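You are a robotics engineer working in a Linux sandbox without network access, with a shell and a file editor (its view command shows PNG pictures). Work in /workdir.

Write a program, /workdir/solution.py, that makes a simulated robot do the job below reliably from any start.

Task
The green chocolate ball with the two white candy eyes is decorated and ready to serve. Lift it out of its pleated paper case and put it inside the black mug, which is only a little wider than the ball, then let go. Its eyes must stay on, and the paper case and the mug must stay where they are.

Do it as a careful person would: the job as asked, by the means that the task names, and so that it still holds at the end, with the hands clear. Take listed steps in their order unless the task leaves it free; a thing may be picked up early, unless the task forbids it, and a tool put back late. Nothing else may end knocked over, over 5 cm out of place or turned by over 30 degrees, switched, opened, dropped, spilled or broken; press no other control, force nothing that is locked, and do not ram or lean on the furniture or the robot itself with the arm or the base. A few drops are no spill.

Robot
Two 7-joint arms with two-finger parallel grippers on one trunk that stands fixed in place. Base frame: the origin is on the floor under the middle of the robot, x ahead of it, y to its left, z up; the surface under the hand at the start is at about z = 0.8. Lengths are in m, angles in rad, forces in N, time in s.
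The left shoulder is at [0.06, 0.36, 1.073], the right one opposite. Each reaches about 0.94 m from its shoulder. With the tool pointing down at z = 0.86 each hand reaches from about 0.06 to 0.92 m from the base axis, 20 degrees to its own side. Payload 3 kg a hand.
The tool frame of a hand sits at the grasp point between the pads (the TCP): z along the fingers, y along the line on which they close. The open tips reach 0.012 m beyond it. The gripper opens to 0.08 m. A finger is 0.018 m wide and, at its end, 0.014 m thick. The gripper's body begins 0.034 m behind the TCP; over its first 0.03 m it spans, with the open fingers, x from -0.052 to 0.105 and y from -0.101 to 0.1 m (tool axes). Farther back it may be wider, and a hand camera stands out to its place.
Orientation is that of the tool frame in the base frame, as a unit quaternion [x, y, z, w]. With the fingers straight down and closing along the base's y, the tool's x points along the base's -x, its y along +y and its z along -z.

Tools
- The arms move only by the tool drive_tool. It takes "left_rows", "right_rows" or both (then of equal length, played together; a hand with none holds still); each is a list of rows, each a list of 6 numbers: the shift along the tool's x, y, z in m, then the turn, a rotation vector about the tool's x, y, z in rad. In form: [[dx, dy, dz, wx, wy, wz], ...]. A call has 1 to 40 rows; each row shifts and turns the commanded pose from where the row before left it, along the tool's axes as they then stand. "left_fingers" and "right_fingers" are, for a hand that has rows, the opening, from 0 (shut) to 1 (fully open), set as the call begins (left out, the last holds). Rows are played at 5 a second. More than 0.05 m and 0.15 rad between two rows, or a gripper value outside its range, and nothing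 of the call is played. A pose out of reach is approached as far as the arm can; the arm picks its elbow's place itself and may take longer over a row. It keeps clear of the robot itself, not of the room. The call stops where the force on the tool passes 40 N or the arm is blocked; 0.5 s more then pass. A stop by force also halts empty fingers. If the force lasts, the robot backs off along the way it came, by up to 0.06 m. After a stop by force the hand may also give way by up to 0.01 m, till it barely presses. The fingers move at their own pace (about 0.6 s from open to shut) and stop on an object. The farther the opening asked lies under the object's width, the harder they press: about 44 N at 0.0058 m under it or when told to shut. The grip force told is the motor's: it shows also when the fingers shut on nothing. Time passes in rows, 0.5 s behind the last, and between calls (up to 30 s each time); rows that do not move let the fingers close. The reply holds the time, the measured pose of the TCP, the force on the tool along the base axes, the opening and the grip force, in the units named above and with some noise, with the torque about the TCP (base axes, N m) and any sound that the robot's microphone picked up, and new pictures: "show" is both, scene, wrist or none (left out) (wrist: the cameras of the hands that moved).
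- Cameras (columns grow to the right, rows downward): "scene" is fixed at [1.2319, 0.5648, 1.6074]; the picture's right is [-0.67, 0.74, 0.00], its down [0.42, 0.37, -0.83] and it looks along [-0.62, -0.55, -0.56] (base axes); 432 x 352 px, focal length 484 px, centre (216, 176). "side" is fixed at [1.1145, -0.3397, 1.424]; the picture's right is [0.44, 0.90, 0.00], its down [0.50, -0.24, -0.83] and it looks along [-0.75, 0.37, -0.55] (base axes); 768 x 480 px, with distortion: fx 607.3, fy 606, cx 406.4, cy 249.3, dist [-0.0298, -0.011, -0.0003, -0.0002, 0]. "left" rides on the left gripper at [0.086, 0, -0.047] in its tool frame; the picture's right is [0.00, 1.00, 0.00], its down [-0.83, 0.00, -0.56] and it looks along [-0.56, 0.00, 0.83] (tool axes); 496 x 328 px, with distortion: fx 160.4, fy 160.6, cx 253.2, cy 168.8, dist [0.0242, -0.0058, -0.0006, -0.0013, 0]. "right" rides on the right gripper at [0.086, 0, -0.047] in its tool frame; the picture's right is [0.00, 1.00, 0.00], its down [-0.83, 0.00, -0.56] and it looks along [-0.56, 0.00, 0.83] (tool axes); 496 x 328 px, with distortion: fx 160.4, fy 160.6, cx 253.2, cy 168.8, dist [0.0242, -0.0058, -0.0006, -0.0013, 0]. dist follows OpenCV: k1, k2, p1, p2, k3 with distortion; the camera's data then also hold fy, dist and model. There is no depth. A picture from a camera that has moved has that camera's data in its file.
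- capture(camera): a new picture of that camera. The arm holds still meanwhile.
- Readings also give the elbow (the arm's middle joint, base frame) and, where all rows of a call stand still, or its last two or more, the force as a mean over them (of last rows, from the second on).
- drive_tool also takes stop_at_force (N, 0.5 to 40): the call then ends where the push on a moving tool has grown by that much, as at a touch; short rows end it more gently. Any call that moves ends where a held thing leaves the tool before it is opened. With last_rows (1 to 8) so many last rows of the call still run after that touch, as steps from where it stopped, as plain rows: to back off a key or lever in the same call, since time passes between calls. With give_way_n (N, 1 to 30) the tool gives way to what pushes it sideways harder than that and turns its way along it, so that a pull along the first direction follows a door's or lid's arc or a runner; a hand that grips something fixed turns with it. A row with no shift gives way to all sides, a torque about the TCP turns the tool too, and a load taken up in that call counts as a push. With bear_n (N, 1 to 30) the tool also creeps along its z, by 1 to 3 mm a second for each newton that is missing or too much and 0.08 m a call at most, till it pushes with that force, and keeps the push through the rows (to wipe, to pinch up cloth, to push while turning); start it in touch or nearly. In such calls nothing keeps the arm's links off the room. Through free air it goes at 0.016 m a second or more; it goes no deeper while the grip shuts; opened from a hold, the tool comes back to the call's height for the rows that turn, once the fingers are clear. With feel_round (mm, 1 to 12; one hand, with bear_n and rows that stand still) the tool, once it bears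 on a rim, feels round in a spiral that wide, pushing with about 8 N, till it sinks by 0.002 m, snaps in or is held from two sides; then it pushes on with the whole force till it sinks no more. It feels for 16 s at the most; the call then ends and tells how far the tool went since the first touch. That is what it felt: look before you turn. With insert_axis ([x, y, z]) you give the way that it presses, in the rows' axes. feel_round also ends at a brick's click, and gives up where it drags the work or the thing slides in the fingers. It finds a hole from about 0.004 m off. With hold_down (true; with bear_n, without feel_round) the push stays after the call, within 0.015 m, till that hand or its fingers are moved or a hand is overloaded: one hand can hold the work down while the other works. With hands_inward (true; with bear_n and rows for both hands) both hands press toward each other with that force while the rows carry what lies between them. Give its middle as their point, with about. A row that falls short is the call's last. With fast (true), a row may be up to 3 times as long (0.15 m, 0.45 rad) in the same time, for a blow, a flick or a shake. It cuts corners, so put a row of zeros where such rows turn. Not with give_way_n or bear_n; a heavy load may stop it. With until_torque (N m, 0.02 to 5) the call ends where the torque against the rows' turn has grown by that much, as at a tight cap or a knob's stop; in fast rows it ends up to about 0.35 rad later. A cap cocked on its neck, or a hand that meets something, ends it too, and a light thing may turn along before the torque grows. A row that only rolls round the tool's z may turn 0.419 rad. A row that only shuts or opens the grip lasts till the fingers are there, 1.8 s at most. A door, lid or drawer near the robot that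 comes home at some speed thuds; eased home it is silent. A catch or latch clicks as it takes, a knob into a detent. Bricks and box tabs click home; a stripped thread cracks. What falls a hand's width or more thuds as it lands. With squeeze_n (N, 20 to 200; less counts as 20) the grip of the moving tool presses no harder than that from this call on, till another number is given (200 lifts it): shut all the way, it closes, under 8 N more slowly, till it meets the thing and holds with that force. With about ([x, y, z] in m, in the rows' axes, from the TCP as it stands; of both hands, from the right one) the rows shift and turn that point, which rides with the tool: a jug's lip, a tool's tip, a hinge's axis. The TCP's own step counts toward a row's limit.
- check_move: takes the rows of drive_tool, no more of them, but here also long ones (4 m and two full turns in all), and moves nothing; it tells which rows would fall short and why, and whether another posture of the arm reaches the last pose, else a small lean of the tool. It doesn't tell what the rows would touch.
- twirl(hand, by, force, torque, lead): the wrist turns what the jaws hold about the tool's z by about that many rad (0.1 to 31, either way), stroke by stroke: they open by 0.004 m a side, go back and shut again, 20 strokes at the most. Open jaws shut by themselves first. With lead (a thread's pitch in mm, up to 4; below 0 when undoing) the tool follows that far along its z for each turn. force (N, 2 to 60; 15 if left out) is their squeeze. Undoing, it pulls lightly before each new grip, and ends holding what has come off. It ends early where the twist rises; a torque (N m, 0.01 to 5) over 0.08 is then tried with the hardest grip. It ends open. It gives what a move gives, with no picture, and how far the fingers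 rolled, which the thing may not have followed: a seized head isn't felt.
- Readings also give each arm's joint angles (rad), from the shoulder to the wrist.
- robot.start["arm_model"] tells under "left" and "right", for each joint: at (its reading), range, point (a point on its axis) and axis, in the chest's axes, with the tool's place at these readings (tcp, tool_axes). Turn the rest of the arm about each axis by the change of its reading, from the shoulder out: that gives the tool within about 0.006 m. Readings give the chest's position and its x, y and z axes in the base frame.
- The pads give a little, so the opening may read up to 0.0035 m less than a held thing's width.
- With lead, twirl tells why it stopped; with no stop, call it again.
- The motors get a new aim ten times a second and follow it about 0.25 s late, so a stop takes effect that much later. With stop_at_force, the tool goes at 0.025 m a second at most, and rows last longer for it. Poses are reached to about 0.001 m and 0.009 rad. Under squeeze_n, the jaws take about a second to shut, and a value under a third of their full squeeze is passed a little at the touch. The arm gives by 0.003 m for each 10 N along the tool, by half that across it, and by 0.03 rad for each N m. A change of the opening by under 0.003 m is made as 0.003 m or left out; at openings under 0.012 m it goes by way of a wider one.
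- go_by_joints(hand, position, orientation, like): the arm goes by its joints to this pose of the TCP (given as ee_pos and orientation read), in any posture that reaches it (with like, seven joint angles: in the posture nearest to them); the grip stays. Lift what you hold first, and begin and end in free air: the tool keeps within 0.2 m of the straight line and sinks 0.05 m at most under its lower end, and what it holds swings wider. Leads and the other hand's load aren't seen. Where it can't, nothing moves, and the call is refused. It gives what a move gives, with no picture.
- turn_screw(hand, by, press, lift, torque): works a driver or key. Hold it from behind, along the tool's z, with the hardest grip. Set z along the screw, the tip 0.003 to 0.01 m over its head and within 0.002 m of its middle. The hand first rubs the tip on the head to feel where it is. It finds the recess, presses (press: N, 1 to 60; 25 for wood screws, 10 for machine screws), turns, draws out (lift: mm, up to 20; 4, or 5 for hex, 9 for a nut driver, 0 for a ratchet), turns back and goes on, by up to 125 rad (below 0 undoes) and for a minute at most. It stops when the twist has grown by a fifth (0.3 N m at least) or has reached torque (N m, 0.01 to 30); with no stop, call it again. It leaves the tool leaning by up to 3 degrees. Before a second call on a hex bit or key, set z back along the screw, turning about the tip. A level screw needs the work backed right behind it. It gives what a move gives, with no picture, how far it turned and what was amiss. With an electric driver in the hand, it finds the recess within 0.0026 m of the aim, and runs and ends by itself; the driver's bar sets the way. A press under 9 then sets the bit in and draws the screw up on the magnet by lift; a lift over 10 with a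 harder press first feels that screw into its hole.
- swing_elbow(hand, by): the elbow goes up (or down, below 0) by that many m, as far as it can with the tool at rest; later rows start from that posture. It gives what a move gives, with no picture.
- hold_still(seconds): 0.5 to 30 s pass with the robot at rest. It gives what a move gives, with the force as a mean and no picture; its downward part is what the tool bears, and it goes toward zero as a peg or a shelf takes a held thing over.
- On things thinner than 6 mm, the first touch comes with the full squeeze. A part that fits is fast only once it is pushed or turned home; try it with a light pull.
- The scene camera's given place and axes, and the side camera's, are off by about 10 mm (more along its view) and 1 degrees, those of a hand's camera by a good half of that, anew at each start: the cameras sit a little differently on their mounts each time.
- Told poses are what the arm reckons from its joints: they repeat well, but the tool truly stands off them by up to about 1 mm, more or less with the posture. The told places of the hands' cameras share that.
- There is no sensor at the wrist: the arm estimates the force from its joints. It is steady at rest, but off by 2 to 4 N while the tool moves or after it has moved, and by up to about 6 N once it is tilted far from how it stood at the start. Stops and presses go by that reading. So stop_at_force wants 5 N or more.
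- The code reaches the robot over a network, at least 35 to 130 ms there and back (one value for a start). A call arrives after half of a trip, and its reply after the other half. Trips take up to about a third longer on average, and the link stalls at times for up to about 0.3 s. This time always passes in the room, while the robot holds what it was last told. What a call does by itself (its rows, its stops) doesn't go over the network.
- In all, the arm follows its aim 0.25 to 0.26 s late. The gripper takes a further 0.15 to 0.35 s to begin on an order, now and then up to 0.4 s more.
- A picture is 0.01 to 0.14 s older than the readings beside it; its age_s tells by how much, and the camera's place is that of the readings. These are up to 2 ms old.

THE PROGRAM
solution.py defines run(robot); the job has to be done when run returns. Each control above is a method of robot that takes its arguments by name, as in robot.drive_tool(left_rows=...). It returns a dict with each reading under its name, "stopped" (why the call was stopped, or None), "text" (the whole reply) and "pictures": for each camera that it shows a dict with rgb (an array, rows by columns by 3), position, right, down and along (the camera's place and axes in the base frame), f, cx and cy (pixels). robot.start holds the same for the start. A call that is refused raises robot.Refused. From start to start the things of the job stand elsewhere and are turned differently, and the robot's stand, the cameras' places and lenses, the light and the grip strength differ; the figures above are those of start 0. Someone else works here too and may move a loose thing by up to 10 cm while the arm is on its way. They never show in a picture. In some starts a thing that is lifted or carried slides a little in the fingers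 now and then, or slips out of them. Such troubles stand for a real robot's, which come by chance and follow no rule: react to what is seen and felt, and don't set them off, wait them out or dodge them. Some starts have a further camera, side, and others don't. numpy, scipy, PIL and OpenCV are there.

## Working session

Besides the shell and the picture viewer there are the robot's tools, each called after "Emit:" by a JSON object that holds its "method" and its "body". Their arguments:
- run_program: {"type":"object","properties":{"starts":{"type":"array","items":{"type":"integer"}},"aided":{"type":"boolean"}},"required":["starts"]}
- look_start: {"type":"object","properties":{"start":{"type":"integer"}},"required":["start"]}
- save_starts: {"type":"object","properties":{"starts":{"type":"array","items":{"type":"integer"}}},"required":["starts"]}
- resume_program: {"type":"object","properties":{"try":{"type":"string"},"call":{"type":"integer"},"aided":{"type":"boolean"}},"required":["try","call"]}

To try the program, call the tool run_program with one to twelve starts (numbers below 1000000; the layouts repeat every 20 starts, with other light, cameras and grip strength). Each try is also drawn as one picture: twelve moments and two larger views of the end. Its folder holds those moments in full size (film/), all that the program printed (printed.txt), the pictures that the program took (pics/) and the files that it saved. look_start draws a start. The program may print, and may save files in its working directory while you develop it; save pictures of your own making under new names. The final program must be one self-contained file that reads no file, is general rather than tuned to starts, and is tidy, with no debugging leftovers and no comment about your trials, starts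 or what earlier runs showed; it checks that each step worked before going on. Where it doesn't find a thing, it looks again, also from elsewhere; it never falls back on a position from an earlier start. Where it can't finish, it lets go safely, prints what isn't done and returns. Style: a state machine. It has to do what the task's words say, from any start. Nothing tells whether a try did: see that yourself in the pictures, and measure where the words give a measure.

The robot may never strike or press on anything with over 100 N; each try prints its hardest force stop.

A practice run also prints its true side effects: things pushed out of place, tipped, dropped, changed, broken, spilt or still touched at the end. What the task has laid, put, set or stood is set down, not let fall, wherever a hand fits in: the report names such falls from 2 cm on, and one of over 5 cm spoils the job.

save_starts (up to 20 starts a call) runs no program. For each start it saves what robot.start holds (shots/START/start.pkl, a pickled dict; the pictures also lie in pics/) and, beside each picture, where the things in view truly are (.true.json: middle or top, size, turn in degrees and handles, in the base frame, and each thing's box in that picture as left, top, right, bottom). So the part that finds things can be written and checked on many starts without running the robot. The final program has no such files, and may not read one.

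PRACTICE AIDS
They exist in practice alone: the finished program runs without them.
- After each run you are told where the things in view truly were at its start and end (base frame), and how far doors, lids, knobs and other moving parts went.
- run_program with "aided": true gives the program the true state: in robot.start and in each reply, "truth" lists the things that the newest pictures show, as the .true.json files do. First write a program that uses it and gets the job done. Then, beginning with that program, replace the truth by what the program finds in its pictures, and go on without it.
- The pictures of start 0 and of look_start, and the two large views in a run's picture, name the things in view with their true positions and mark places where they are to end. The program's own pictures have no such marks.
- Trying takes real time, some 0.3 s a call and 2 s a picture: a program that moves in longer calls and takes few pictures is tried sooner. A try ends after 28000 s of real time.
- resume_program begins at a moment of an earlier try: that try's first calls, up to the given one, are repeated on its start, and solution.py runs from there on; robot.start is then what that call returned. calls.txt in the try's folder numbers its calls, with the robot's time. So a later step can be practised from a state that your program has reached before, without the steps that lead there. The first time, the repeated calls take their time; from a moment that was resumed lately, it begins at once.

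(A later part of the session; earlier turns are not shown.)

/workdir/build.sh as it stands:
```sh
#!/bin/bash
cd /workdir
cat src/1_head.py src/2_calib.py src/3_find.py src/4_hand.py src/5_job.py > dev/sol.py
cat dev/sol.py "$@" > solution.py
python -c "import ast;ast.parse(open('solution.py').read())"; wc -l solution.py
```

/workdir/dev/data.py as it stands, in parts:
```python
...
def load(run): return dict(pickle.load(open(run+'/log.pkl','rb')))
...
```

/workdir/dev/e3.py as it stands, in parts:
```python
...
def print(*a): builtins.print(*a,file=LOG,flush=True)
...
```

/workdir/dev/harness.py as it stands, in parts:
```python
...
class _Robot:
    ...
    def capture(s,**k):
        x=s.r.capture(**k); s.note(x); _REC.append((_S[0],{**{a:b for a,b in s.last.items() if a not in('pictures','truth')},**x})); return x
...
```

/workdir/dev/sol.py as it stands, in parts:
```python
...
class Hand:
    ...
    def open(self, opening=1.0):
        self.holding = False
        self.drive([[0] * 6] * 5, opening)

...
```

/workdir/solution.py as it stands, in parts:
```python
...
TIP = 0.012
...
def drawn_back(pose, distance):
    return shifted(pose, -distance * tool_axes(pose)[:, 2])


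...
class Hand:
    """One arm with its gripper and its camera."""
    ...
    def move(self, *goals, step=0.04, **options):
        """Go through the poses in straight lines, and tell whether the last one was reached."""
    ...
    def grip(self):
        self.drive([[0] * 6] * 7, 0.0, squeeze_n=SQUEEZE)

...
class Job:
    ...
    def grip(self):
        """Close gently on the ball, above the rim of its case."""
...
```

View /workdir/runs/018_start109/film.png

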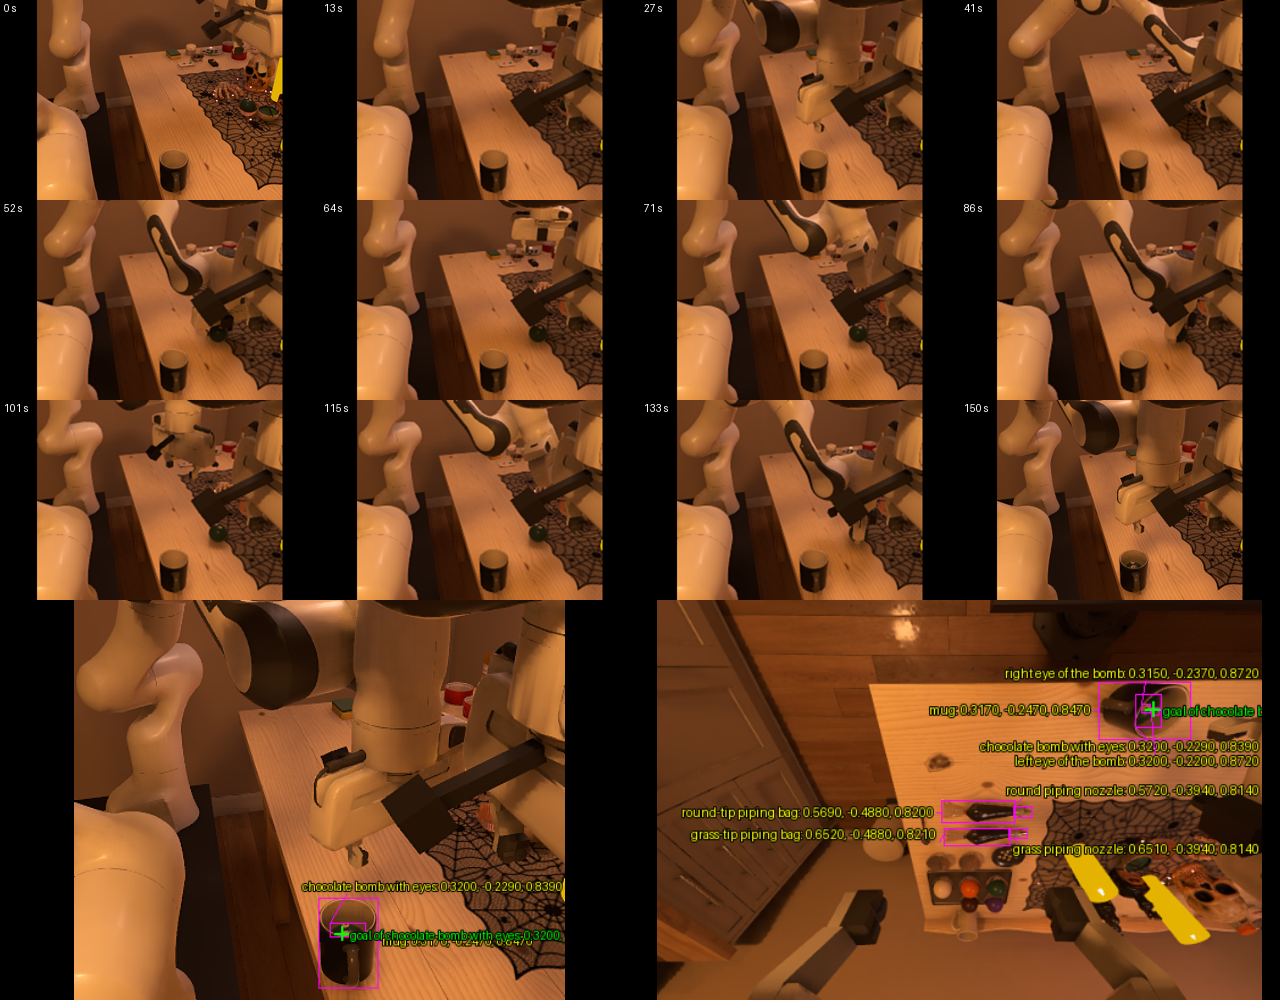

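View /workdir/runs/018_start104/film.png

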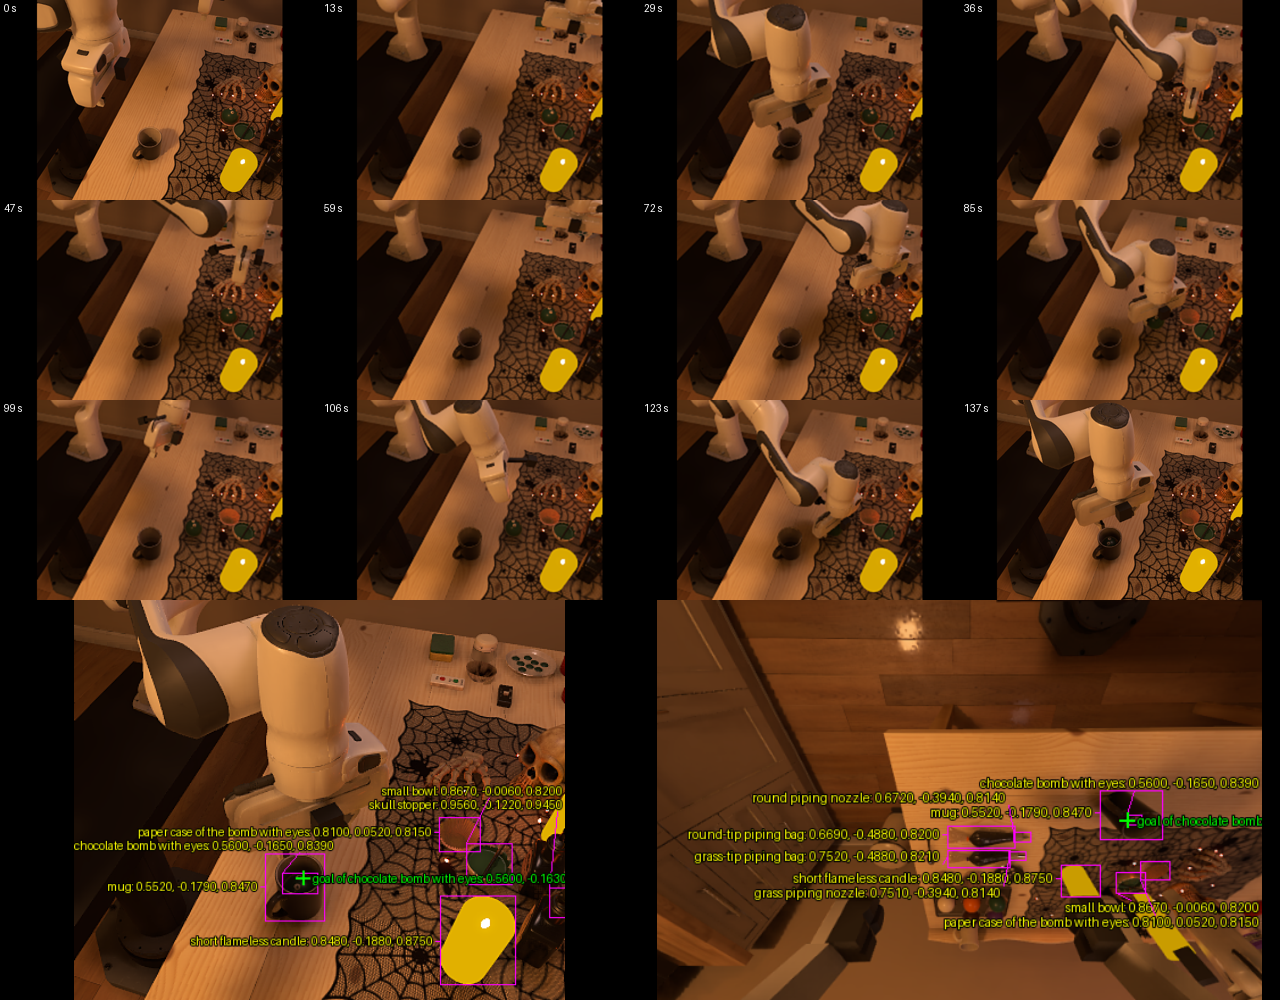

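```bash
cd /workdir; cat > dev/seq.py <<'EOF'
import sys,glob,json,os,cv2,numpy as np
for run in sys.argv[1:]:
    out=[]
    for f in sorted(glob.glob(run+'/pics/*.json')):
        j=json.load(open(f))
        if 'position' in j and os.path.basename(f)[:3]!='000': out.append(f"{os.path.basename(f)[:3]}:{j['position'][0]:.2f},{j['position'][1]:.2f},{j['position'][2]:.2f}")
    print(run,' '.join(out))
EOF
ls runs/018_start104/pics | head -12; python dev/seq.py runs/018_start10{2,4,9}; for s in 102 104 109; do awk '{printf "%s%s ", $2, substr($4,1,1)}' runs/018_start$s/calls.txt; echo; done
```

```text
000_left.json
000_left.png
000_right.json
000_right.png
000_scene.json
000_scene.png
000_side.json
000_side.png
003_left.json
003_left.png
006_left.json
006_left.png
runs/018_start102 003:0.33,-0.00,1.22 006:0.61,-0.11,1.16 009:0.55,0.16,1.12 011:0.80,0.29,1.13 015:0.81,0.07,1.12 019:0.89,-0.02,1.13 022:0.51,0.00,1.11 024:0.74,0.13,1.01 027:0.75,0.12,0.93 032:0.75,0.13,0.93 038:0.52,0.00,1.10 041:0.45,-0.14,1.16 043:0.43,0.13,1.12 046:0.70,0.23,1.13 048:0.68,0.00,1.12 051:0.74,-0.09,1.13 054:0.74,0.04,1.02 056:0.73,0.04,0.94 061:0.74,0.04,0.94 064:0.47,0.04,1.00 069:0.52,0.00,1.11
runs/018_start104 003:0.33,-0.00,1.22 006:0.62,-0.11,1.16 008:0.55,0.16,1.12 011:0.80,0.29,1.13 013:0.82,0.07,1.12 017:0.89,-0.02,1.13 020:0.53,-0.14,1.10 022:0.70,0.06,1.01 025:0.71,0.06,0.93 034:0.54,-0.14,1.10 037:0.63,-0.10,1.16 039:0.56,0.16,1.12 042:0.80,0.30,1.13 044:0.83,0.08,1.12 047:0.90,-0.00,1.13 050:0.74,0.13,1.01 052:0.74,0.13,0.94 057:0.74,0.13,0.94 060:0.63,0.02,0.94 067:0.47,-0.17,1.16 070:0.46,0.11,1.12 072:0.72,0.19,1.13 075:0.70,-0.03,1.12 077:0.76,-0.12,1.13 080:0.62,0.00,1.02 082:0.62,0.00,0.94 087:0.62,0.00,0.94 090:0.50,-0.10,1.00 094:0.53,-0.14,1.10
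runs/018_start109 003:0.33,-0.00,1.22 006:0.50,-0.09,1.16 008:0.45,0.17,1.12 011:0.71,0.29,1.13 013:0.71,0.07,1.12 016:0.78,-0.02,1.13 019:0.32,-0.21,1.10 021:0.71,0.13,1.02 024:0.71,0.14,0.94 029:0.70,0.14,0.94 031:0.52,0.00,0.94 040:0.29,-0.16,1.16 042:0.32,0.11,1.12 045:0.60,0.14,1.13 047:0.54,-0.07,1.12 050:0.58,-0.17,1.13 053:0.46,-0.02,1.02 055:0.46,-0.02,0.94 064:0.31,-0.21,1.10 067:0.29,-0.16,1.16 070:0.32,0.11,1.12 074:0.61,0.15,1.13 076:0.54,-0.06,1.12 079:0.58,-0.17,1.13 083:0.45,-0.04,1.02 085:0.45,-0.04,0.94 091:0.38,-0.09,0.94 094:0.29,-0.15,1.00 098:0.31,-0.21,1.11
2.6d 5.0d 5.1c 7.5d 7.6c 10.2d 10.3c 14.0d 14.1c 17.4d 18.5s 18.7c 21.5d 22.7s 22.8c 30.9d 31.0c 33.9d 34.0c 37.8d 38.0c 40.7d 43.1d 45.0d 45.1c 47.1d 48.6d 50.8d 52.2d 52.4c 55.4d 55.5c 58.2d 58.3c 62.0d 62.1c 65.4d 65.5c 68.3d 68.5c 73.8d 74.0c 77.7d 77.8c 80.7d 83.1d 84.9d 85.1c 90.1d 90.3c 92.7d 94.9d 96.8d 96.9c 
2.6d 4.7d 4.8c 7.0d 7.0c 9.8d 9.8c 13.4d 13.4c 16.6d 16.6c 19.4d 20.8s 20.8c 28.6d 28.6c 31.8d 31.9c 35.5d 35.6c 38.3d 41.1d 42.9d 44.2d 46.6d 48.9d 49.0c 52.6d 52.6c 55.2d 55.2c 59.0d 59.0c 62.2d 62.2c 65.0d 65.0c 72.2d 72.2c 75.8d 75.9c 78.6d 81.4d 83.1d 83.2c 85.3d 85.4c 86.2d 89.2d 91.2d 92.5d 96.1d 96.1c 98.7d 98.8c 102.3d 102.4c 105.5d 105.6c 108.3d 108.4c 116.6d 116.7c 120.3d 120.4c 123.0d 125.8d 127.5d 127.6c 130.6d 130.6c 133.0d 134.9d 136.7d 136.8c 
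2.2d 4.0d 4.2c 6.2d 6.3c 9.0d 9.1c 12.8d 12.9c 16.2d 16.3c 19.1d 19.3c 26.7d 26.8c 30.9d 31.0c 34.8d 34.9c 37.7d 40.9d 42.8d 42.9c 45.9d 46.1c 46.9d 50.0d 52.0d 53.5d 57.6d 57.8c 60.4d 60.6c 64.2d 64.3c 67.6d 67.7c 70.6d 70.7c 79.0d 79.1c 82.8d 83.0c 85.8d 88.8d 90.7d 92.2d 94.8d 96.9d 97.0c 100.6d 100.7c 103.4d 104.3s 104.4c 108.1d 109.0s 109.2c 112.4d 112.5c 115.3d 115.5c 124.4d 126.2s 126.3c 130.1d 130.2c 133.0d 135.8d 138.1d 139.5d 139.7c 143.0d 143.1c 145.7d 147.7d 149.6d 149.7c 
```

Emit:
{"method": "run_program", "body": {"starts": [110,111,112,113,114,115,116,117,118,119]}}

```text
start 110: the program ran to its end; ended at 56 s after 32 calls; force stops 0; side effects: none; picture: runs/019_start110/film.png
truly, at the start (base frame, m): chocolate bomb with eyes middle [0.762, 0.053, 0.833], turned -90.0 degrees; mug middle [0.52, -0.014, 0.847], turned -107.0 degrees; skeleton hand ornament middle [0.748, 0.217, 0.821], turned -90.0 degrees; short flameless candle middle [0.798, -0.188, 0.875], turned -50.0 degrees; left eye of the bomb middle [0.756, 0.059, 0.866], turned -79.0 degrees; right eye of the bomb middle [0.763, 0.043, 0.866], turned -116.0 degrees; round piping nozzle middle [0.622, -0.394, 0.814], turned -4.0 degrees
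truly, at the end (base frame, m): chocolate bomb with eyes middle [0.527, 0.003, 0.839], turned -61.0 degrees; mug middle [0.52, -0.014, 0.847], turned -107.0 degrees; right eye of the bomb middle [0.533, -0.005, 0.872], turned -87.0 degrees; left eye of the bomb middle [0.518, 0.005, 0.872], turned -50.0 degrees; paper case of the bomb with eyes middle [0.762, 0.05, 0.815], turned -70.0 degrees; short flameless candle middle [0.798, -0.188, 0.875], turned -50.0 degrees; food brush middle [0.833, 0.02, 0.842], turned -111.0 degrees; small bowl middle [0.817, -0.006, 0.82], turned -90.0 degrees; bat stopper middle [0.909, 0.003, 0.934], turned -95.0 degrees; skull stopper middle [0.906, -0.122, 0.945], turned -108.0 degrees; string lights middle [0.861, 0.078, 0.81]; potion bottle middle [0.909, 0.003, 0.858], turned -95.0 degrees; skeleton hand ornament middle [0.748, 0.217, 0.821], turned -90.0 degrees; potion bottle middle [0.906, -0.122, 0.864], turned -108.0 degrees; lace cloth middle [0.887, 0.08, 0.8], its own corners [[0.588, 0.48, 0.8], [0.588, -0.32, 0.8], [1.185, -0.32, 0.8], [1.185, 0.48, 0.8]], 100% lying open; round piping nozzle middle [0.622, -0.394, 0.814], turned -4.0 degrees
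The ball is in the mug.

start 111: the program ran to its end; ended at 148 s after 78 calls; force stops 0; side effects: none; picture: runs/019_start111/film.png
truly, at the start (base frame, m): chocolate bomb with eyes middle [0.811, 0.103, 0.833], turned -90.0 degrees; mug middle [0.478, -0.227, 0.847], turned -67.0 degrees; left eye of the bomb middle [0.805, 0.11, 0.866], turned -79.0 degrees; right eye of the bomb middle [0.813, 0.094, 0.866], turned -116.0 degrees; round piping nozzle middle [0.672, -0.344, 0.814], turned -4.0 degrees; round-tip piping bag middle [0.669, -0.438, 0.82]; grass piping nozzle middle [0.751, -0.344, 0.814], turned -177.0 degrees; paper case of the bomb with eyes middle [0.812, 0.1, 0.815], turned -70.0 degrees; bat stopper middle [0.959, 0.053, 0.934], turned -95.0 degrees; skeleton hand ornament middle [0.798, 0.268, 0.821], turned -90.0 degrees; grass-tip piping bag middle [0.752, -0.438, 0.821]; food brush middle [0.883, 0.07, 0.842], turned -111.0 degrees
truly, at the end (base frame, m): chocolate bomb with eyes middle [0.471, -0.212, 0.839], turned -114.0 degrees; mug middle [0.478, -0.227, 0.847], turned -67.0 degrees; right eye of the bomb middle [0.469, -0.221, 0.872], turned -140.0 degrees; left eye of the bomb middle [0.468, -0.203, 0.872], turned -103.0 degrees; round piping nozzle middle [0.672, -0.344, 0.814], turned -4.0 degrees; round-tip piping bag middle [0.669, -0.438, 0.82]; grass piping nozzle middle [0.751, -0.344, 0.814], turned -177.0 degrees; grass-tip piping bag middle [0.752, -0.438, 0.821]; short flameless candle middle [0.848, -0.138, 0.875], turned -50.0 degrees; candy eye middle [0.84, -0.361, 0.806], turned 50.0 degrees; eye dish middle [0.855, -0.36, 0.807], turned -90.0 degrees; candy eye middle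 [0.866, -0.332, 0.806], turned -180.0 degrees
The ball is in the mug.

start 112: the program ran to its end; ended at 378 s after 184 calls; force stops 0; side effects: none; picture: runs/019_start112/film.png
truly, at the start (base frame, m): chocolate bomb with eyes middle [0.811, 0.053, 0.833], turned -90.0 degrees; mug middle [0.477, -0.229, 0.847], turned 171.0 degrees; left eye of the bomb middle [0.805, 0.06, 0.866], turned -79.0 degrees; skeleton hand ornament middle [0.798, 0.218, 0.821], turned -90.0 degrees; right eye of the bomb middle [0.813, 0.044, 0.866], turned -116.0 degrees; round piping nozzle middle [0.672, -0.394, 0.814], turned -4.0 degrees; paper case of the bomb with eyes middle [0.812, 0.05, 0.815], turned -70.0 degrees; round-tip piping bag middle [0.669, -0.488, 0.82]; food brush middle [0.883, 0.02, 0.842], turned -111.0 degrees; resin skull middle [0.984, 0.262, 0.875], turned -50.0 degrees; bat stopper middle [0.959, 0.003, 0.934], turned -95.0 degrees; grass piping nozzle middle [0.751, -0.394, 0.814], turned -177.0 degrees; string lights middle [0.911, 0.078, 0.81]; small bowl middle [0.867, -0.006, 0.82], turned -90.0 degrees; tall flameless candle middle [1.009, 0.115, 0.895], turned -90.0 degrees; short flameless candle middle [0.848, -0.188, 0.875], turned -50.0 degrees
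truly, at the end (base frame, m): chocolate bomb with eyes middle [0.809, 0.062, 0.833], turned -90.0 degrees; mug middle [0.477, -0.229, 0.847], turned 171.0 degrees; left eye of the bomb middle [0.803, 0.068, 0.866], turned -79.0 degrees; right eye of the bomb middle [0.81, 0.052, 0.865], turned -116.0 degrees; bat stopper middle [0.959, 0.003, 0.934], turned -95.0 degrees; food brush middle [0.883, 0.02, 0.842], turned -111.0 degrees; paper case of the bomb with eyes middle [0.809, 0.06, 0.816], turned -70.0 degrees; small bowl middle [0.867, -0.006, 0.82], turned -90.0 degrees; string lights middle [0.911, 0.078, 0.81]; skull stopper middle [0.956, -0.122, 0.945], turned -108.0 degrees; potion bottle middle [0.959, 0.003, 0.858], turned -95.0 degrees; tall flameless candle middle [1.009, 0.115, 0.895], turned -90.0 degrees; skeleton hand ornament middle [0.798, 0.218, 0.821], turned -90.0 degrees; lace cloth middle [0.936, 0.08, 0.8], its own corners [[0.638, 0.48, 0.8], [0.638, -0.32, 0.8], [1.235, -0.32, 0.8], [1.235, 0.48, 0.8]], 100% lying open; raven stopper middle [1.057, -0.065, 0.954], turned -98.0 degrees; short flameless candle middle [0.848, -0.188, 0.875], turned -50.0 degrees
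Not done: the paper case sticks to the ball.

start 113: the program ran to its end; ended at 59 s after 35 calls; force stops 0; side effects: none; picture: runs/019_start113/film.png
truly, at the start (base frame, m): chocolate bomb with eyes middle [0.812, 0.053, 0.833], turned -90.0 degrees; mug middle [0.57, 0.03, 0.847], turned 15.0 degrees; round piping nozzle middle [0.672, -0.394, 0.814], turned -4.0 degrees; short flameless candle middle [0.848, -0.188, 0.875], turned -50.0 degrees; grass piping nozzle middle [0.751, -0.394, 0.814], turned -177.0 degrees; round-tip piping bag middle [0.669, -0.488, 0.82]; right eye of the bomb middle [0.813, 0.043, 0.866], turned -116.0 degrees; left eye of the bomb middle [0.806, 0.059, 0.866], turned -79.0 degrees; skull stopper middle [0.956, -0.122, 0.945], turned -108.0 degrees
truly, at the end (base frame, m): chocolate bomb with eyes middle [0.552, 0.027, 0.839], turned -76.0 degrees; mug middle [0.57, 0.031, 0.847], turned 15.0 degrees; right eye of the bomb middle [0.538, 0.034, 0.869], turned -93.0 degrees; left eye of the bomb middle [0.528, 0.043, 0.858], turned -69.0 degrees; paper case of the bomb with eyes middle [0.811, 0.049, 0.815], turned -70.0 degrees; food brush middle [0.883, 0.02, 0.842], turned -111.0 degrees; short flameless candle middle [0.848, -0.188, 0.875], turned -50.0 degrees; small bowl middle [0.867, -0.006, 0.82], turned -90.0 degrees; bat stopper middle [0.959, 0.003, 0.934], turned -95.0 degrees; skull stopper middle [0.956, -0.122, 0.945], turned -108.0 degrees; skeleton hand ornament middle [0.798, 0.217, 0.821], turned -90.0 degrees; string lights middle [0.911, 0.078, 0.81]; potion bottle middle [0.959, 0.003, 0.858], turned -95.0 degrees; potion bottle middle [0.956, -0.122, 0.864],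 turned -108.0 degrees; lace cloth middle [0.937, 0.08, 0.8], its own corners [[0.638, 0.48, 0.8], [0.638, -0.32, 0.8], [1.235, -0.32, 0.8], [1.235, 0.48, 0.8]], 100% lying open
The ball is in the mug.

start 114: the program ran to its end; ended at 54 s after 32 calls; force stops 0; side effects: none; picture: runs/019_start114/film.png
truly, at the start (base frame, m): chocolate bomb with eyes middle [0.761, 0.003, 0.833], turned -90.0 degrees; mug middle [0.484, -0.222, 0.847], turned 38.0 degrees; round piping nozzle middle [0.622, -0.444, 0.814], turned -4.0 degrees; left eye of the bomb middle [0.755, 0.01, 0.866], turned -79.0 degrees; right eye of the bomb middle [0.763, -0.006, 0.866], turned -116.0 degrees; round-tip piping bag middle [0.619, -0.538, 0.82]; grass piping nozzle middle [0.701, -0.444, 0.814], turned -177.0 degrees; short flameless candle middle [0.798, -0.238, 0.875], turned -50.0 degrees; skeleton hand ornament middle [0.748, 0.168, 0.821], turned -90.0 degrees; grass-tip piping bag middle [0.702, -0.538, 0.821]; paper case of the bomb with eyes middle [0.762, 0.0, 0.815], turned -70.0 degrees
truly, at the end (base frame, m): chocolate bomb with eyes middle [0.468, -0.233, 0.839], turned -122.0 degrees; mug middle [0.484, -0.222, 0.847], turned 37.0 degrees; right eye of the bomb middle [0.441, -0.233, 0.86], turned -131.0 degrees; left eye of the bomb middle [0.445, -0.216, 0.857], turned -125.0 degrees; round piping nozzle middle [0.622, -0.444, 0.814], turned -4.0 degrees; short flameless candle middle [0.798, -0.238, 0.875], turned -50.0 degrees; grass piping nozzle middle [0.701, -0.444, 0.814], turned -177.0 degrees; round-tip piping bag middle [0.619, -0.538, 0.82]; grass-tip piping bag middle [0.702, -0.538, 0.821]; skull stopper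 middle [0.906, -0.172, 0.945], turned -108.0 degrees; eye dish middle [0.805, -0.46, 0.807], turned -90.0 degrees
The ball is in the mug.

start 115: the program ran to its end; ended at 58 s after 32 calls; force stops 0; side effects: none; picture: runs/019_start115/film.png
truly, at the start (base frame, m): chocolate bomb with eyes middle [0.712, 0.103, 0.833], turned -90.0 degrees; mug middle [0.399, -0.135, 0.847], turned 66.0 degrees; short flameless candle middle [0.748, -0.138, 0.875], turned -50.0 degrees; left eye of the bomb middle [0.706, 0.109, 0.866], turned -79.0 degrees; round piping nozzle middle [0.572, -0.344, 0.814], turned -4.0 degrees; right eye of the bomb middle [0.713, 0.093, 0.866], turned -116.0 degrees; grass piping nozzle middle [0.651, -0.344, 0.814], turned -177.0 degrees; skeleton hand ornament middle [0.698, 0.267, 0.821], turned -90.0 degrees; round-tip piping bag middle [0.569, -0.438, 0.82]; skull stopper middle [0.856, -0.072, 0.945], turned -108.0 degrees; paper case of the bomb with eyes middle [0.712, 0.1, 0.815], turned -70.0 degrees; grass-tip piping bag middle [0.652, -0.438, 0.821]; eye dish middle [0.755, -0.36, 0.807], turned -90.0 degrees; food brush middle [0.783, 0.07, 0.842], turned -111.0 degrees; bat stopper middle [0.859, 0.053, 0.934], turned -95.0 degrees; small bowl middle [0.767, 0.044, 0.82], turned -90.0 degrees
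truly, at the end (base frame, m): chocolate bomb with eyes middle [0.392, -0.151, 0.839], turned -65.0 degrees; mug middle [0.399, -0.135, 0.847], turned 66.0 degrees; right eye of the bomb middle [0.397, -0.159, 0.872], turned -91.0 degrees; left eye of the bomb middle [0.383, -0.148, 0.872], turned -54.0 degrees; round piping nozzle middle [0.572, -0.344, 0.814], turned -4.0 degrees; grass piping nozzle middle [0.651, -0.344, 0.814], turned -177.0 degrees; round-tip piping bag middle [0.569, -0.438, 0.82]; short flameless candle middle [0.748, -0.138, 0.875], turned -50.0 degrees; grass-tip piping bag middle [0.652, -0.438, 0.821]; eye dish middle [0.755, -0.36, 0.807], turned -90.0 degrees
The ball is in the mug.

start 116: the program ran to its end; ended at 148 s after 78 calls; force stops 0; side effects: none; picture: runs/019_start116/film.png
truly, at the start (base frame, m): chocolate bomb with eyes middle [0.762, 0.103, 0.833], turned -90.0 degrees; mug middle [0.468, -0.047, 0.847], turned -33.0 degrees; skeleton hand ornament middle [0.748, 0.267, 0.821], turned -90.0 degrees; round piping nozzle middle [0.622, -0.344, 0.814], turned -4.0 degrees; right eye of the bomb middle [0.763, 0.093, 0.866], turned -116.0 degrees; grass piping nozzle middle [0.701, -0.344, 0.814], turned -177.0 degrees; round-tip piping bag middle [0.619, -0.438, 0.82]; short flameless candle middle [0.798, -0.138, 0.875], turned -50.0 degrees; paper case of the bomb with eyes middle [0.762, 0.1, 0.815], turned -70.0 degrees; grass-tip piping bag middle [0.702, -0.438, 0.821]; resin skull middle [0.934, 0.312, 0.875], turned -50.0 degrees; food brush middle [0.833, 0.07, 0.842], turned -111.0 degrees; bat stopper middle [0.909, 0.053, 0.934], turned -95.0 degrees; string lights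 middle [0.861, 0.128, 0.81]; tall flameless candle middle [0.959, 0.165, 0.895], turned -90.0 degrees; small bowl middle [0.817, 0.044, 0.82], turned -90.0 degrees
truly, at the end (base frame, m): chocolate bomb with eyes middle [0.454, -0.038, 0.839], turned -136.0 degrees; mug middle [0.468, -0.047, 0.847], turned -33.0 degrees; right eye of the bomb middle [0.448, -0.045, 0.872], turned -162.0 degrees; left eye of the bomb middle [0.454, -0.029, 0.872], turned -125.0 degrees; short flameless candle middle [0.798, -0.138, 0.875], turned -50.0 degrees; round piping nozzle middle [0.622, -0.344, 0.814], turned -4.0 degrees; paper case of the bomb with eyes middle [0.767, 0.103, 0.815], turned -75.0 degrees; grass piping nozzle middle [0.701, -0.344, 0.814], turned -177.0 degrees; small bowl middle [0.817, 0.044, 0.82], turned -90.0 degrees; food brush middle [0.833, 0.069, 0.842], turned -111.0 degrees; skull stopper middle [0.906, -0.072, 0.945], turned -108.0 degrees; round-tip piping bag middle [0.619, -0.438, 0.82]; bat stopper middle [0.909, 0.053, 0.934], turned -95.0 degrees
truly, parts that move: string lights switch slides from -12 (shut) to 0 (open) mm: -0 at the start, -0 to -0 on the way, -0 at the end
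The ball is in the mug.

start 117: the program ran to its end; ended at 57 s after 32 calls; force stops 0; side effects: none; picture: runs/019_start117/film.png
truly, at the start (base frame, m): chocolate bomb with eyes middle [0.761, 0.003, 0.833], turned -90.0 degrees; mug middle [0.464, -0.146, 0.847], turned -146.0 degrees; left eye of the bomb middle [0.755, 0.009, 0.866], turned -79.0 degrees; right eye of the bomb middle [0.763, -0.007, 0.866], turned -116.0 degrees; skeleton hand ornament middle [0.748, 0.167, 0.821], turned -90.0 degrees; paper case of the bomb with eyes middle [0.762, 0.0, 0.815], turned -70.0 degrees; bat stopper middle [0.909, -0.047, 0.934], turned -95.0 degrees; food brush middle [0.833, -0.03, 0.842], turned -111.0 degrees; short flameless candle middle [0.798, -0.238, 0.875], turned -50.0 degrees; round piping nozzle middle [0.622, -0.444, 0.814], turned -4.0 degrees; resin skull middle [0.934, 0.212, 0.875], turned -50.0 degrees; tall flameless candle middle [0.959, 0.065, 0.895], turned -90.0 degrees; string lights middle [0.861, 0.028, 0.81]; small bowl middle [0.817, -0.056, 0.82], turned -90.0 degrees; grass piping nozzle middle [0.701, -0.444, 0.814], turned -177.0 degrees; round-tip piping bag middle [0.619, -0.538, 0.82]
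truly, at the end (base frame, m): chocolate bomb with eyes middle [0.477, -0.135, 0.839], turned -64.0 degrees; mug middle [0.464, -0.146, 0.847], turned -146.0 degrees; right eye of the bomb middle [0.462, -0.131, 0.869], turned -82.0 degrees; left eye of the bomb middle [0.451, -0.124, 0.857], turned -57.0 degrees; short flameless candle middle [0.798, -0.238, 0.875], turned -50.0 degrees; round piping nozzle middle [0.622, -0.444, 0.814], turned -4.0 degrees; paper case of the bomb with eyes middle [0.761, 0.0, 0.815], turned -70.0 degrees; small bowl middle [0.817, -0.056, 0.82], turned -90.0 degrees; skull stopper middle [0.906, -0.172, 0.945], turned -108.0 degrees; grass piping nozzle middle [0.701, -0.444, 0.814], turned -177.0 degrees; food brush middle [0.833, -0.03, 0.842], turned -111.0 degrees; bat stopper middle [0.909, -0.047, 0.934], turned -95.0 degrees; round-tip piping bag middle [0.619, -0.538, 0.82]; potion bottle middle [0.906, -0.172, 0.864], turned -108.0 degrees
The ball is in the mug.

start 118: the program ran to its end; ended at 58 s after 32 calls; force stops 0; side effects: none; picture: runs/019_start118/film.png
truly, at the start (base frame, m): chocolate bomb with eyes middle [0.761, 0.003, 0.833], turned -90.0 degrees; mug middle [0.381, -0.215, 0.847], turned -157.0 degrees; skeleton hand ornament middle [0.748, 0.167, 0.821], turned -90.0 degrees; round piping nozzle middle [0.622, -0.444, 0.814], turned -4.0 degrees; paper case of the bomb with eyes middle [0.762, 0.0, 0.815], turned -70.0 degrees; short flameless candle middle [0.798, -0.238, 0.875], turned -50.0 degrees; grass piping nozzle middle [0.701, -0.444, 0.814], turned -177.0 degrees; round-tip piping bag middle [0.619, -0.538, 0.82]; food brush middle [0.833, -0.03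, 0.842], turned -111.0 degrees
truly, at the end (base frame, m): chocolate bomb with eyes middle [0.398, -0.207, 0.839], turned -77.0 degrees; mug middle [0.381, -0.215, 0.847], turned -157.0 degrees; right eye of the bomb middle [0.387, -0.192, 0.867], turned -100.0 degrees; left eye of the bomb middle [0.377, -0.185, 0.854], turned -62.0 degrees; round piping nozzle middle [0.622, -0.444, 0.814], turned -4.0 degrees; round-tip piping bag middle [0.619, -0.538, 0.82]; grass piping nozzle middle [0.701, -0.444, 0.814], turned -177.0 degrees; short flameless candle middle [0.798, -0.238, 0.875], turned -50.0 degrees
The ball is in the mug.

start 119: the program ran to its end; ended at 59 s after 33 calls; force stops 0; side effects: none; picture: runs/019_start119/film.png
truly, at the start (base frame, m): chocolate bomb with eyes middle [0.811, 0.003, 0.833], turned -90.0 degrees; mug middle [0.482, 0.024, 0.847], turned 111.0 degrees; skeleton hand ornament middle [0.798, 0.168, 0.821], turned -90.0 degrees; left eye of the bomb middle [0.805, 0.01, 0.866], turned -79.0 degrees; remote off button middle [0.716, 0.52, 0.815], slid to -0.0 (shut 0.0, open 0.002); right eye of the bomb middle [0.813, -0.006, 0.866], turned -116.0 degrees; short flameless candle middle [0.848, -0.238, 0.875], turned -50.0 degrees; candle remote middle [0.73, 0.52, 0.807], turned -90.0 degrees; remote on button middle [0.751, 0.52, 0.815], slid to -0.0 (shut 0.0, open 0.002)
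truly, at the end (base frame, m): chocolate bomb with eyes middle [0.486, 0.007, 0.839], turned -103.0 degrees; mug middle [0.482, 0.024, 0.847], turned 111.0 degrees; right eye of the bomb middle [0.486, -0.003, 0.872], turned -129.0 degrees; left eye of the bomb middle [0.482, 0.015, 0.872], turned -92.0 degrees; paper case of the bomb with eyes middle [0.812, 0.001, 0.815], turned -70.0 degrees; food brush middle [0.883, -0.03, 0.842], turned -111.0 degrees; small bowl middle [0.867, -0.056, 0.82], turned -90.0 degrees; short flameless candle middle [0.848, -0.238, 0.875], turned -50.0 degrees; skeleton hand ornament middle [0.798, 0.168, 0.821], turned -90.0 degrees; bat stopper middle [0.959, -0.047, 0.934], turned -95.0 degrees
truly, parts that move: remote off button slides from 0 (shut) to 2 (open) mm: -0 at the start, -0 to -0 on the way, -0 at the end; remote on button slides from 0 (shut) to 2 (open) mm: -0 at the start, -0 to -0 on the way, -0 at the end
The ball is in the mug.
```

```bash
cd /workdir; python dev/seq.py runs/019_start11{2,1,6}; awk '{printf "%s:%s%s ", $1,$2, substr($4,1,1)}' runs/019_start112/calls.txt | cut -c1-1200; cat > dev/mont2.py <<'EOF'
import sys,glob,json,os,cv2,numpy as np
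sys.path.insert(0,'/workdir/dev')
run=sys.argv[1]; ims=[]
for f in sorted(glob.glob(run+'/pics/*.json')):
    j=json.load(open(f))
    if os.path.basename(f)[:3]!='000' and j['position'][2]<float(sys.argv[2]):
        im=cv2.imread(f[:-5]+'.png'); im=np.clip((im/255)**0.6*330,0,255).astype(np.uint8)[90:328,120:390]; im=cv2.resize(im,None,fx=1.2,fy=1.2)
        cv2.putText(im,os.path.basename(f)[:3],(2,14),0,0.5,(255,255,255),1); ims.append(im)
ims=ims[:16]
while len(ims)%4: ims.append(ims[0]*0)
cv2.imwrite('/workdir/v/m2.png',np.vstack([np.hstack(ims[i:i+4]) for i in range(0,len(ims),4)]))
EOF
python dev/mont2.py runs/019_start112 0.97
```

```text
runs/019_start112 003:0.33,-0.00,1.22 006:0.61,-0.11,1.16 008:0.55,0.16,1.12 011:0.80,0.29,1.13 013:0.81,0.07,1.12 017:0.89,-0.02,1.13 020:0.46,-0.20,1.10 022:0.74,0.13,1.01 025:0.75,0.12,0.93 034:0.47,-0.20,1.10 037:0.34,-0.00,1.22 039:0.63,-0.10,1.16 042:0.56,0.16,1.12 044:0.81,0.30,1.13 047:0.83,0.07,1.12 049:0.90,-0.01,1.13 052:0.70,0.06,1.01 054:0.71,0.06,0.93 064:0.47,-0.20,1.10 066:0.33,-0.00,1.22 069:0.62,-0.10,1.16 071:0.56,0.16,1.12 074:0.80,0.30,1.13 076:0.82,0.07,1.12 079:0.90,-0.01,1.13 082:0.70,0.06,1.01 084:0.71,0.06,0.93 089:0.71,0.07,0.94 095:0.62,-0.11,1.16 098:0.55,0.16,1.12 100:0.80,0.30,1.13 102:0.82,0.07,1.12 105:0.89,-0.01,1.13 107:0.70,0.08,1.01 110:0.71,0.08,0.94 118:0.47,-0.20,1.10 120:0.34,-0.00,1.22 122:0.63,-0.10,1.16 125:0.56,0.16,1.12 127:0.81,0.30,1.13 129:0.83,0.08,1.12 131:0.90,-0.00,1.13 134:0.78,0.16,1.01 136:0.78,0.15,0.94 140:0.78,0.15,0.94 147:0.61,-0.10,1.16 149:0.55,0.16,1.12 152:0.80,0.30,1.13 154:0.81,0.08,1.12 156:0.89,-0.01,1.13 159:0.70,0.07,1.01 161:0.71,0.07,0.94 165:0.71,0.07,0.94 171:0.61,-0.10,1.16 173:0.55,0.16,1.12 175:0.80,0.30,1.13 178:0.82,0.07,1.12 180:0.89,-0.01,1.13 182:0.70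,0.08,1.01 184:0.71,0.08,0.94 189:0.71,0.09,0.94 195:0.61,-0.10,1.16 198:0.55,0.16,1.12 200:0.80,0.30,1.13 202:0.82,0.08,1.12 204:0.89,-0.01,1.13 207:0.70,0.07,1.01 209:0.71,0.07,0.94 213:0.71,0.07,0.94
runs/019_start111 003:0.33,-0.00,1.22 006:0.63,-0.07,1.16 008:0.55,0.19,1.12 011:0.79,0.34,1.13 013:0.82,0.12,1.12 017:0.90,0.04,1.13 020:0.45,-0.20,1.10 022:0.78,0.19,1.02 025:0.78,0.19,0.94 034:0.46,-0.19,1.10 037:0.33,-0.00,1.22 039:0.65,-0.07,1.16 042:0.56,0.20,1.12 044:0.80,0.35,1.13 047:0.83,0.13,1.12 049:0.91,0.05,1.13 052:0.72,0.14,1.02 054:0.73,0.14,0.94 059:0.73,0.14,0.94 062:0.57,-0.01,0.94 069:0.47,-0.14,1.16 072:0.45,0.13,1.12 074:0.71,0.23,1.13 077:0.70,0.01,1.12 079:0.76,-0.08,1.13 082:0.62,0.03,1.02 084:0.62,0.03,0.94 090:0.53,-0.05,0.94 092:0.42,-0.14,1.00 097:0.46,-0.19,1.10
runs/019_start116 004:0.33,-0.00,1.22 006:0.57,-0.07,1.16 009:0.50,0.20,1.12 011:0.75,0.34,1.13 014:0.77,0.12,1.12 017:0.84,0.03,1.13 020:0.43,-0.03,1.10 022:0.73,0.18,1.02 025:0.74,0.18,0.94 034:0.44,-0.02,1.10 037:0.59,-0.06,1.16 039:0.51,0.20,1.12 042:0.75,0.34,1.13 044:0.78,0.12,1.12 047:0.86,0.04,1.13 050:0.73,0.18,1.02 052:0.72,0.18,0.94 057:0.73,0.18,0.94 064:0.44,-0.02,1.11 067:0.51,-0.08,1.16 071:0.45,0.19,1.12 075:0.70,0.32,1.13 077:0.71,0.09,1.12 080:0.78,0.01,1.13 083:0.62,0.08,1.02 085:0.61,0.09,0.94 091:0.53,0.05,0.94 094:0.39,0.02,1.00 098:0.44,-0.02,1.11
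1:2.2d 2:4.7d 3:4.8c 4:8.0d 5:8.1c 6:11.6d 7:11.7c 8:15.5d 9:15.7c 10:18.9d 11:19.1c 12:21.9d 13:23.4s 14:23.6c 15:31.6d 16:31.8c 17:35.8d 18:35.9c 19:39.6d 20:39.8c 21:42.6d 22:45.6d 23:47.0d 24:49.8d 25:52.2d 26:55.2d 27:55.4c 28:58.8d 29:59.0c 30:62.3d 31:62.4c 32:65.3d 33:65.4c 34:69.2d 35:69.4c 36:72.7d 37:72.8c 38:75.8d 39:75.9c 40:84.8d 41:85.0c 42:88.7d 43:88.9c 44:91.6d 45:94.7d 46:96.2d 47:97.9d 48:100.4d 49:104.0d 50:104.1c 51:107.6d 52:107.7c 53:110.2d 54:110.3c 55:113.0d 56:113.1c 57:117.6d 58:117.7c 59:121.7d 60:121.9c 61:124.9d 62:125.1c 63:133.9d 64:134.1c 65:137.8d 66:138.0c 67:141.1d 68:144.1d 69:146.0d 70:146.1c 71:149.4d 72:151.4d 73:152.9d 74:155.7d 75:155.8c 76:158.5d 77:158.6c 78:162.5d 79:162.6c 80:165.9d 81:166.0c 82:169.0d 83:169.1c 84:177.7d 85:177.8c 86:181.6d 87:181.7c 88:184.4d 89:187.5d 90:189.2d 91:190.9d 92:193.1d 93:196.0d 94:196.1c 95:199.6d 96:199.8c 97:203.0d 98:203.2c 99:206.0d 100:206.2c 101:210.0d 102:210.2c 103:213.4d 104:213.6c 105:216.4d 106:216.6c 107:224.0d 108:224.1c 109:227.9d 110:228.1c 111:230.8d 112:233.7d 113:235.6d 114:235.7c 115:238.5d 116:240.6d 117:242.0d 118:246.7d 119:248.0s 120:248.1c 121:250.8d 122:250.9c 123:254.6d 124:254
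```

View /workdir/v/m2.png

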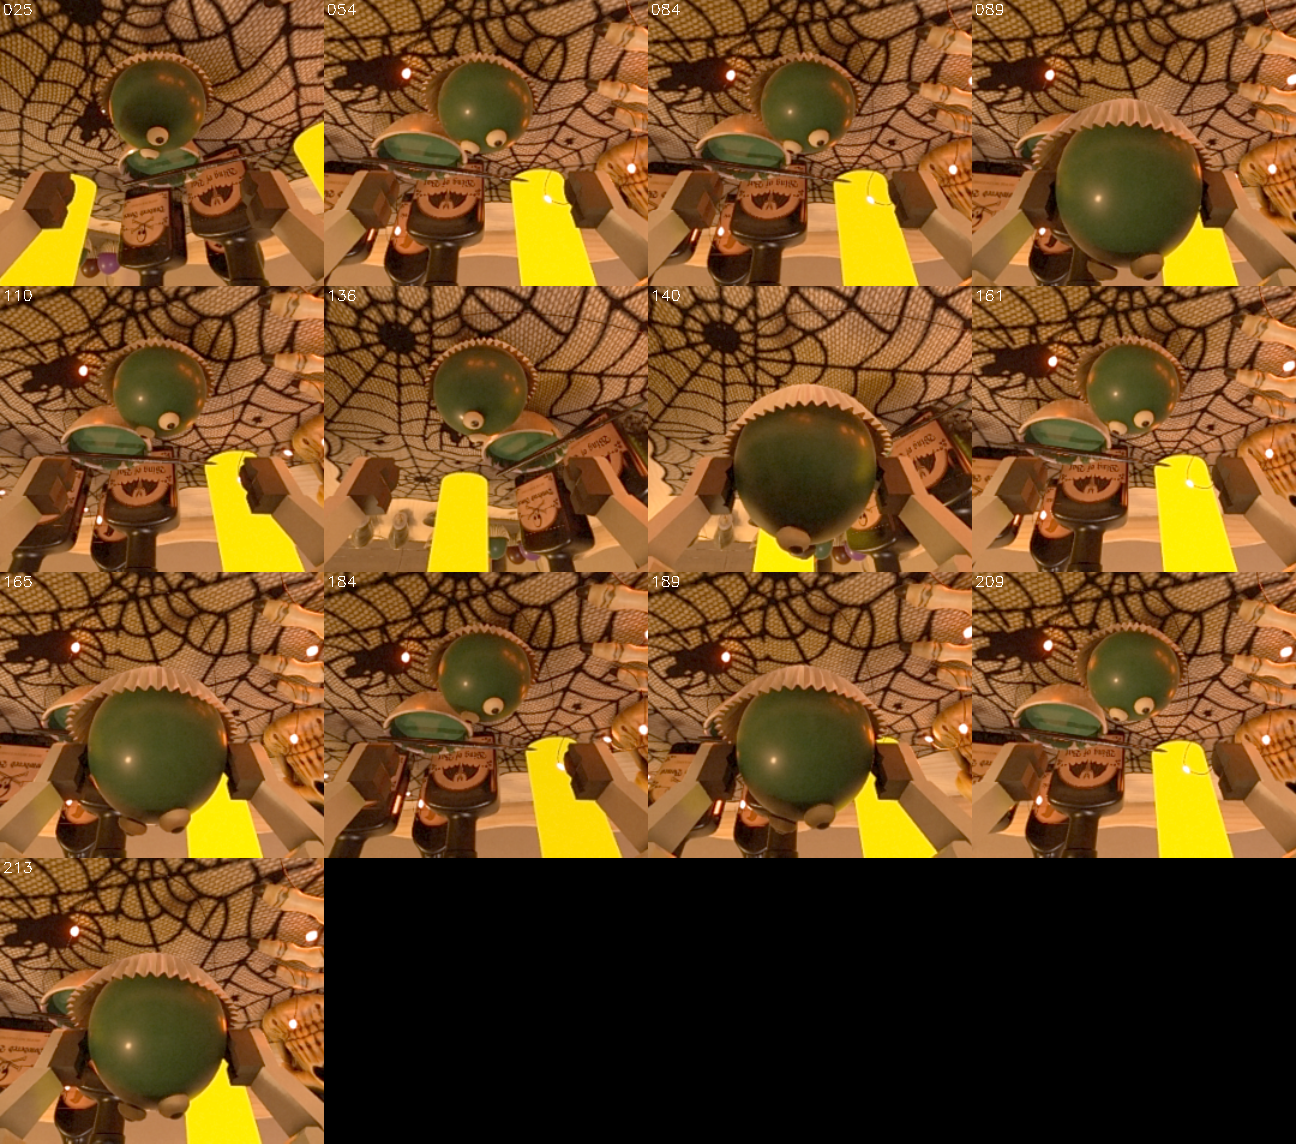

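```bash
cd /workdir; cp solution.py dev/final_v1.py; cat > dev/e7.py <<'EOF'


def run(robot):
    np.set_printoptions(precision=4, suppress=True)
    h=Hand(robot,'left')
    def show(tag):
        x=robot.capture(camera='left'); T={t['name']:t for t in x['truth']}
        b=T.get('chocolate bomb with eyes'); c=T.get('paper case of the bomb with eyes')
        print(tag,h.pose[:3],'tips',round(h.pose[2]+TIP*h.axes[2,2],4),h.opening,h.stopped and h.stopped[:50],b and (b['centre'],b['foot_top_z']),c and (c['centre'],c['foot_top_z'],c['tilt']))
    print(h.pose)
    p=h.pose.copy()
    show('start')
    h.open(0.87); show('narrowed')
    h.move(drawn_back(p,-0.012),step=0.001,stop_at_force=8); show('pressed')
    h.move(p); show('back')
    h.grip(); show('gripped')
    h.move(drawn_back(p,0.053),step=0.01); show('lifted')
EOF
./build.sh dev/e7.py; sed -n '64,71p' runs/019_start112/calls.txt
```

```text
1133 solution.py
64 134.1 s capture
65 137.8 s drive_tool
66 138.0 s capture
67 141.1 s drive_tool
68 144.1 s drive_tool
69 146.0 s drive_tool
70 146.1 s capture
71 149.4 s drive_tool
```

Emit:
{"method": "resume_program", "body": {"try": "019_start112", "call": 67, "aided": true}}

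```text
start 112: the program ran to its end; ended at 157 s after 11 calls; force stops 0; side effects: case was pushed out of place; case is still touched; bomb is still touched; picture: runs/020_start112/film.png
truly, at the start (base frame, m): chocolate bomb with eyes middle [0.811, 0.053, 0.833], turned -90.0 degrees; mug middle [0.477, -0.229, 0.847], turned 171.0 degrees; left eye of the bomb middle [0.805, 0.06, 0.866], turned -79.0 degrees; skeleton hand ornament middle [0.798, 0.218, 0.821], turned -90.0 degrees; right eye of the bomb middle [0.813, 0.044, 0.866], turned -116.0 degrees; round piping nozzle middle [0.672, -0.394, 0.814], turned -4.0 degrees; paper case of the bomb with eyes middle [0.812, 0.05, 0.815], turned -70.0 degrees; round-tip piping bag middle [0.669, -0.488, 0.82]; food brush middle [0.883, 0.02, 0.842], turned -111.0 degrees; resin skull middle [0.984, 0.262, 0.875], turned -50.0 degrees; bat stopper middle [0.959, 0.003, 0.934], turned -95.0 degrees; grass piping nozzle middle [0.751, -0.394, 0.814], turned -177.0 degrees; string lights middle [0.911, 0.078, 0.81]; small bowl middle [0.867, -0.006, 0.82], turned -90.0 degrees; tall flameless candle middle [1.009, 0.115, 0.895], turned -90.0 degrees; short flameless candle middle [0.848, -0.188, 0.875], turned -50.0 degrees
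truly, at the end (base frame, m): chocolate bomb with eyes middle [0.802, 0.055, 0.89], turned -89.0 degrees; mug middle [0.477, -0.229, 0.847], turned 171.0 degrees; paper case of the bomb with eyes middle [0.803, 0.054, 0.874], turned -70.0 degrees; left eye of the bomb middle [0.794, 0.057, 0.923], turned -78.0 degrees; right eye of the bomb middle [0.803, 0.041, 0.922], turned -115.0 degrees; food brush middle [0.883, 0.02, 0.842], turned -111.0 degrees; small bowl middle [0.867, -0.006, 0.82], turned -90.0 degrees; string lights middle [0.911, 0.078, 0.81]; lace cloth middle [0.936, 0.08, 0.8], its own corners [[0.638, 0.48, 0.8], [0.638, -0.32, 0.8], [1.235, -0.32, 0.8], [1.235, 0.48, 0.8]], 100% lying open; bat stopper middle [0.959, 0.003, 0.934], turned -95.0 degrees; potion bottle middle [0.959, 0.003, 0.858], turned -95.0 degrees; skeleton hand ornament middle [0.798, 0.218, 0.821], turned -90.0 degrees; tall flameless candle middle [1.009, 0.115, 0.895], turned -90.0 degrees; potion bottle middle [0.956, -0.122, 0.864], turned -108.0 degrees; skull stopper middle [0.956, -0.122, 0.945], turned -108.0 degrees; short flameless candle middle [0.848, -0.188, 0.875], turned -50.0 degrees
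[ 0.8101  0.0568  0.8446 -0.0942  0.1198 -0.0097]
start [0.8101 0.0568 0.8446] tips 0.8327 0.08 None ([0.81, 0.055, 0.833], [0.8, 0.865]) ([0.81, 0.053, 0.817], [0.801, 0.832], 1)
narrowed [0.8102 0.0568 0.8448] tips 0.8329 0.0698 None ([0.81, 0.055, 0.833], [0.8, 0.865]) ([0.81, 0.053, 0.817], [0.801, 0.832], 1)
pressed [0.8119 0.0562 0.8376] tips 0.8257 0.0702 None ([0.807, 0.054, 0.835], [0.795, 0.875]) ([0.809, 0.055, 0.819], [0.793, 0.845], 12)
back [0.8095 0.0581 0.8402] tips 0.8283 0.0698 None ([0.809, 0.056, 0.834], [0.797, 0.871]) ([0.81, 0.056, 0.817], [0.796, 0.839], 7)
gripped [0.8095 0.058  0.8403] tips 0.8284 0.0675 None ([0.808, 0.056, 0.834], [0.797, 0.871]) ([0.809, 0.055, 0.817], [0.796, 0.838], 7)
lifted [0.8034 0.0564 0.8967] tips 0.8848 0.0675 None ([0.802, 0.054, 0.89], [0.853, 0.927]) ([0.803, 0.054, 0.874], [0.852, 0.895], 7)
```

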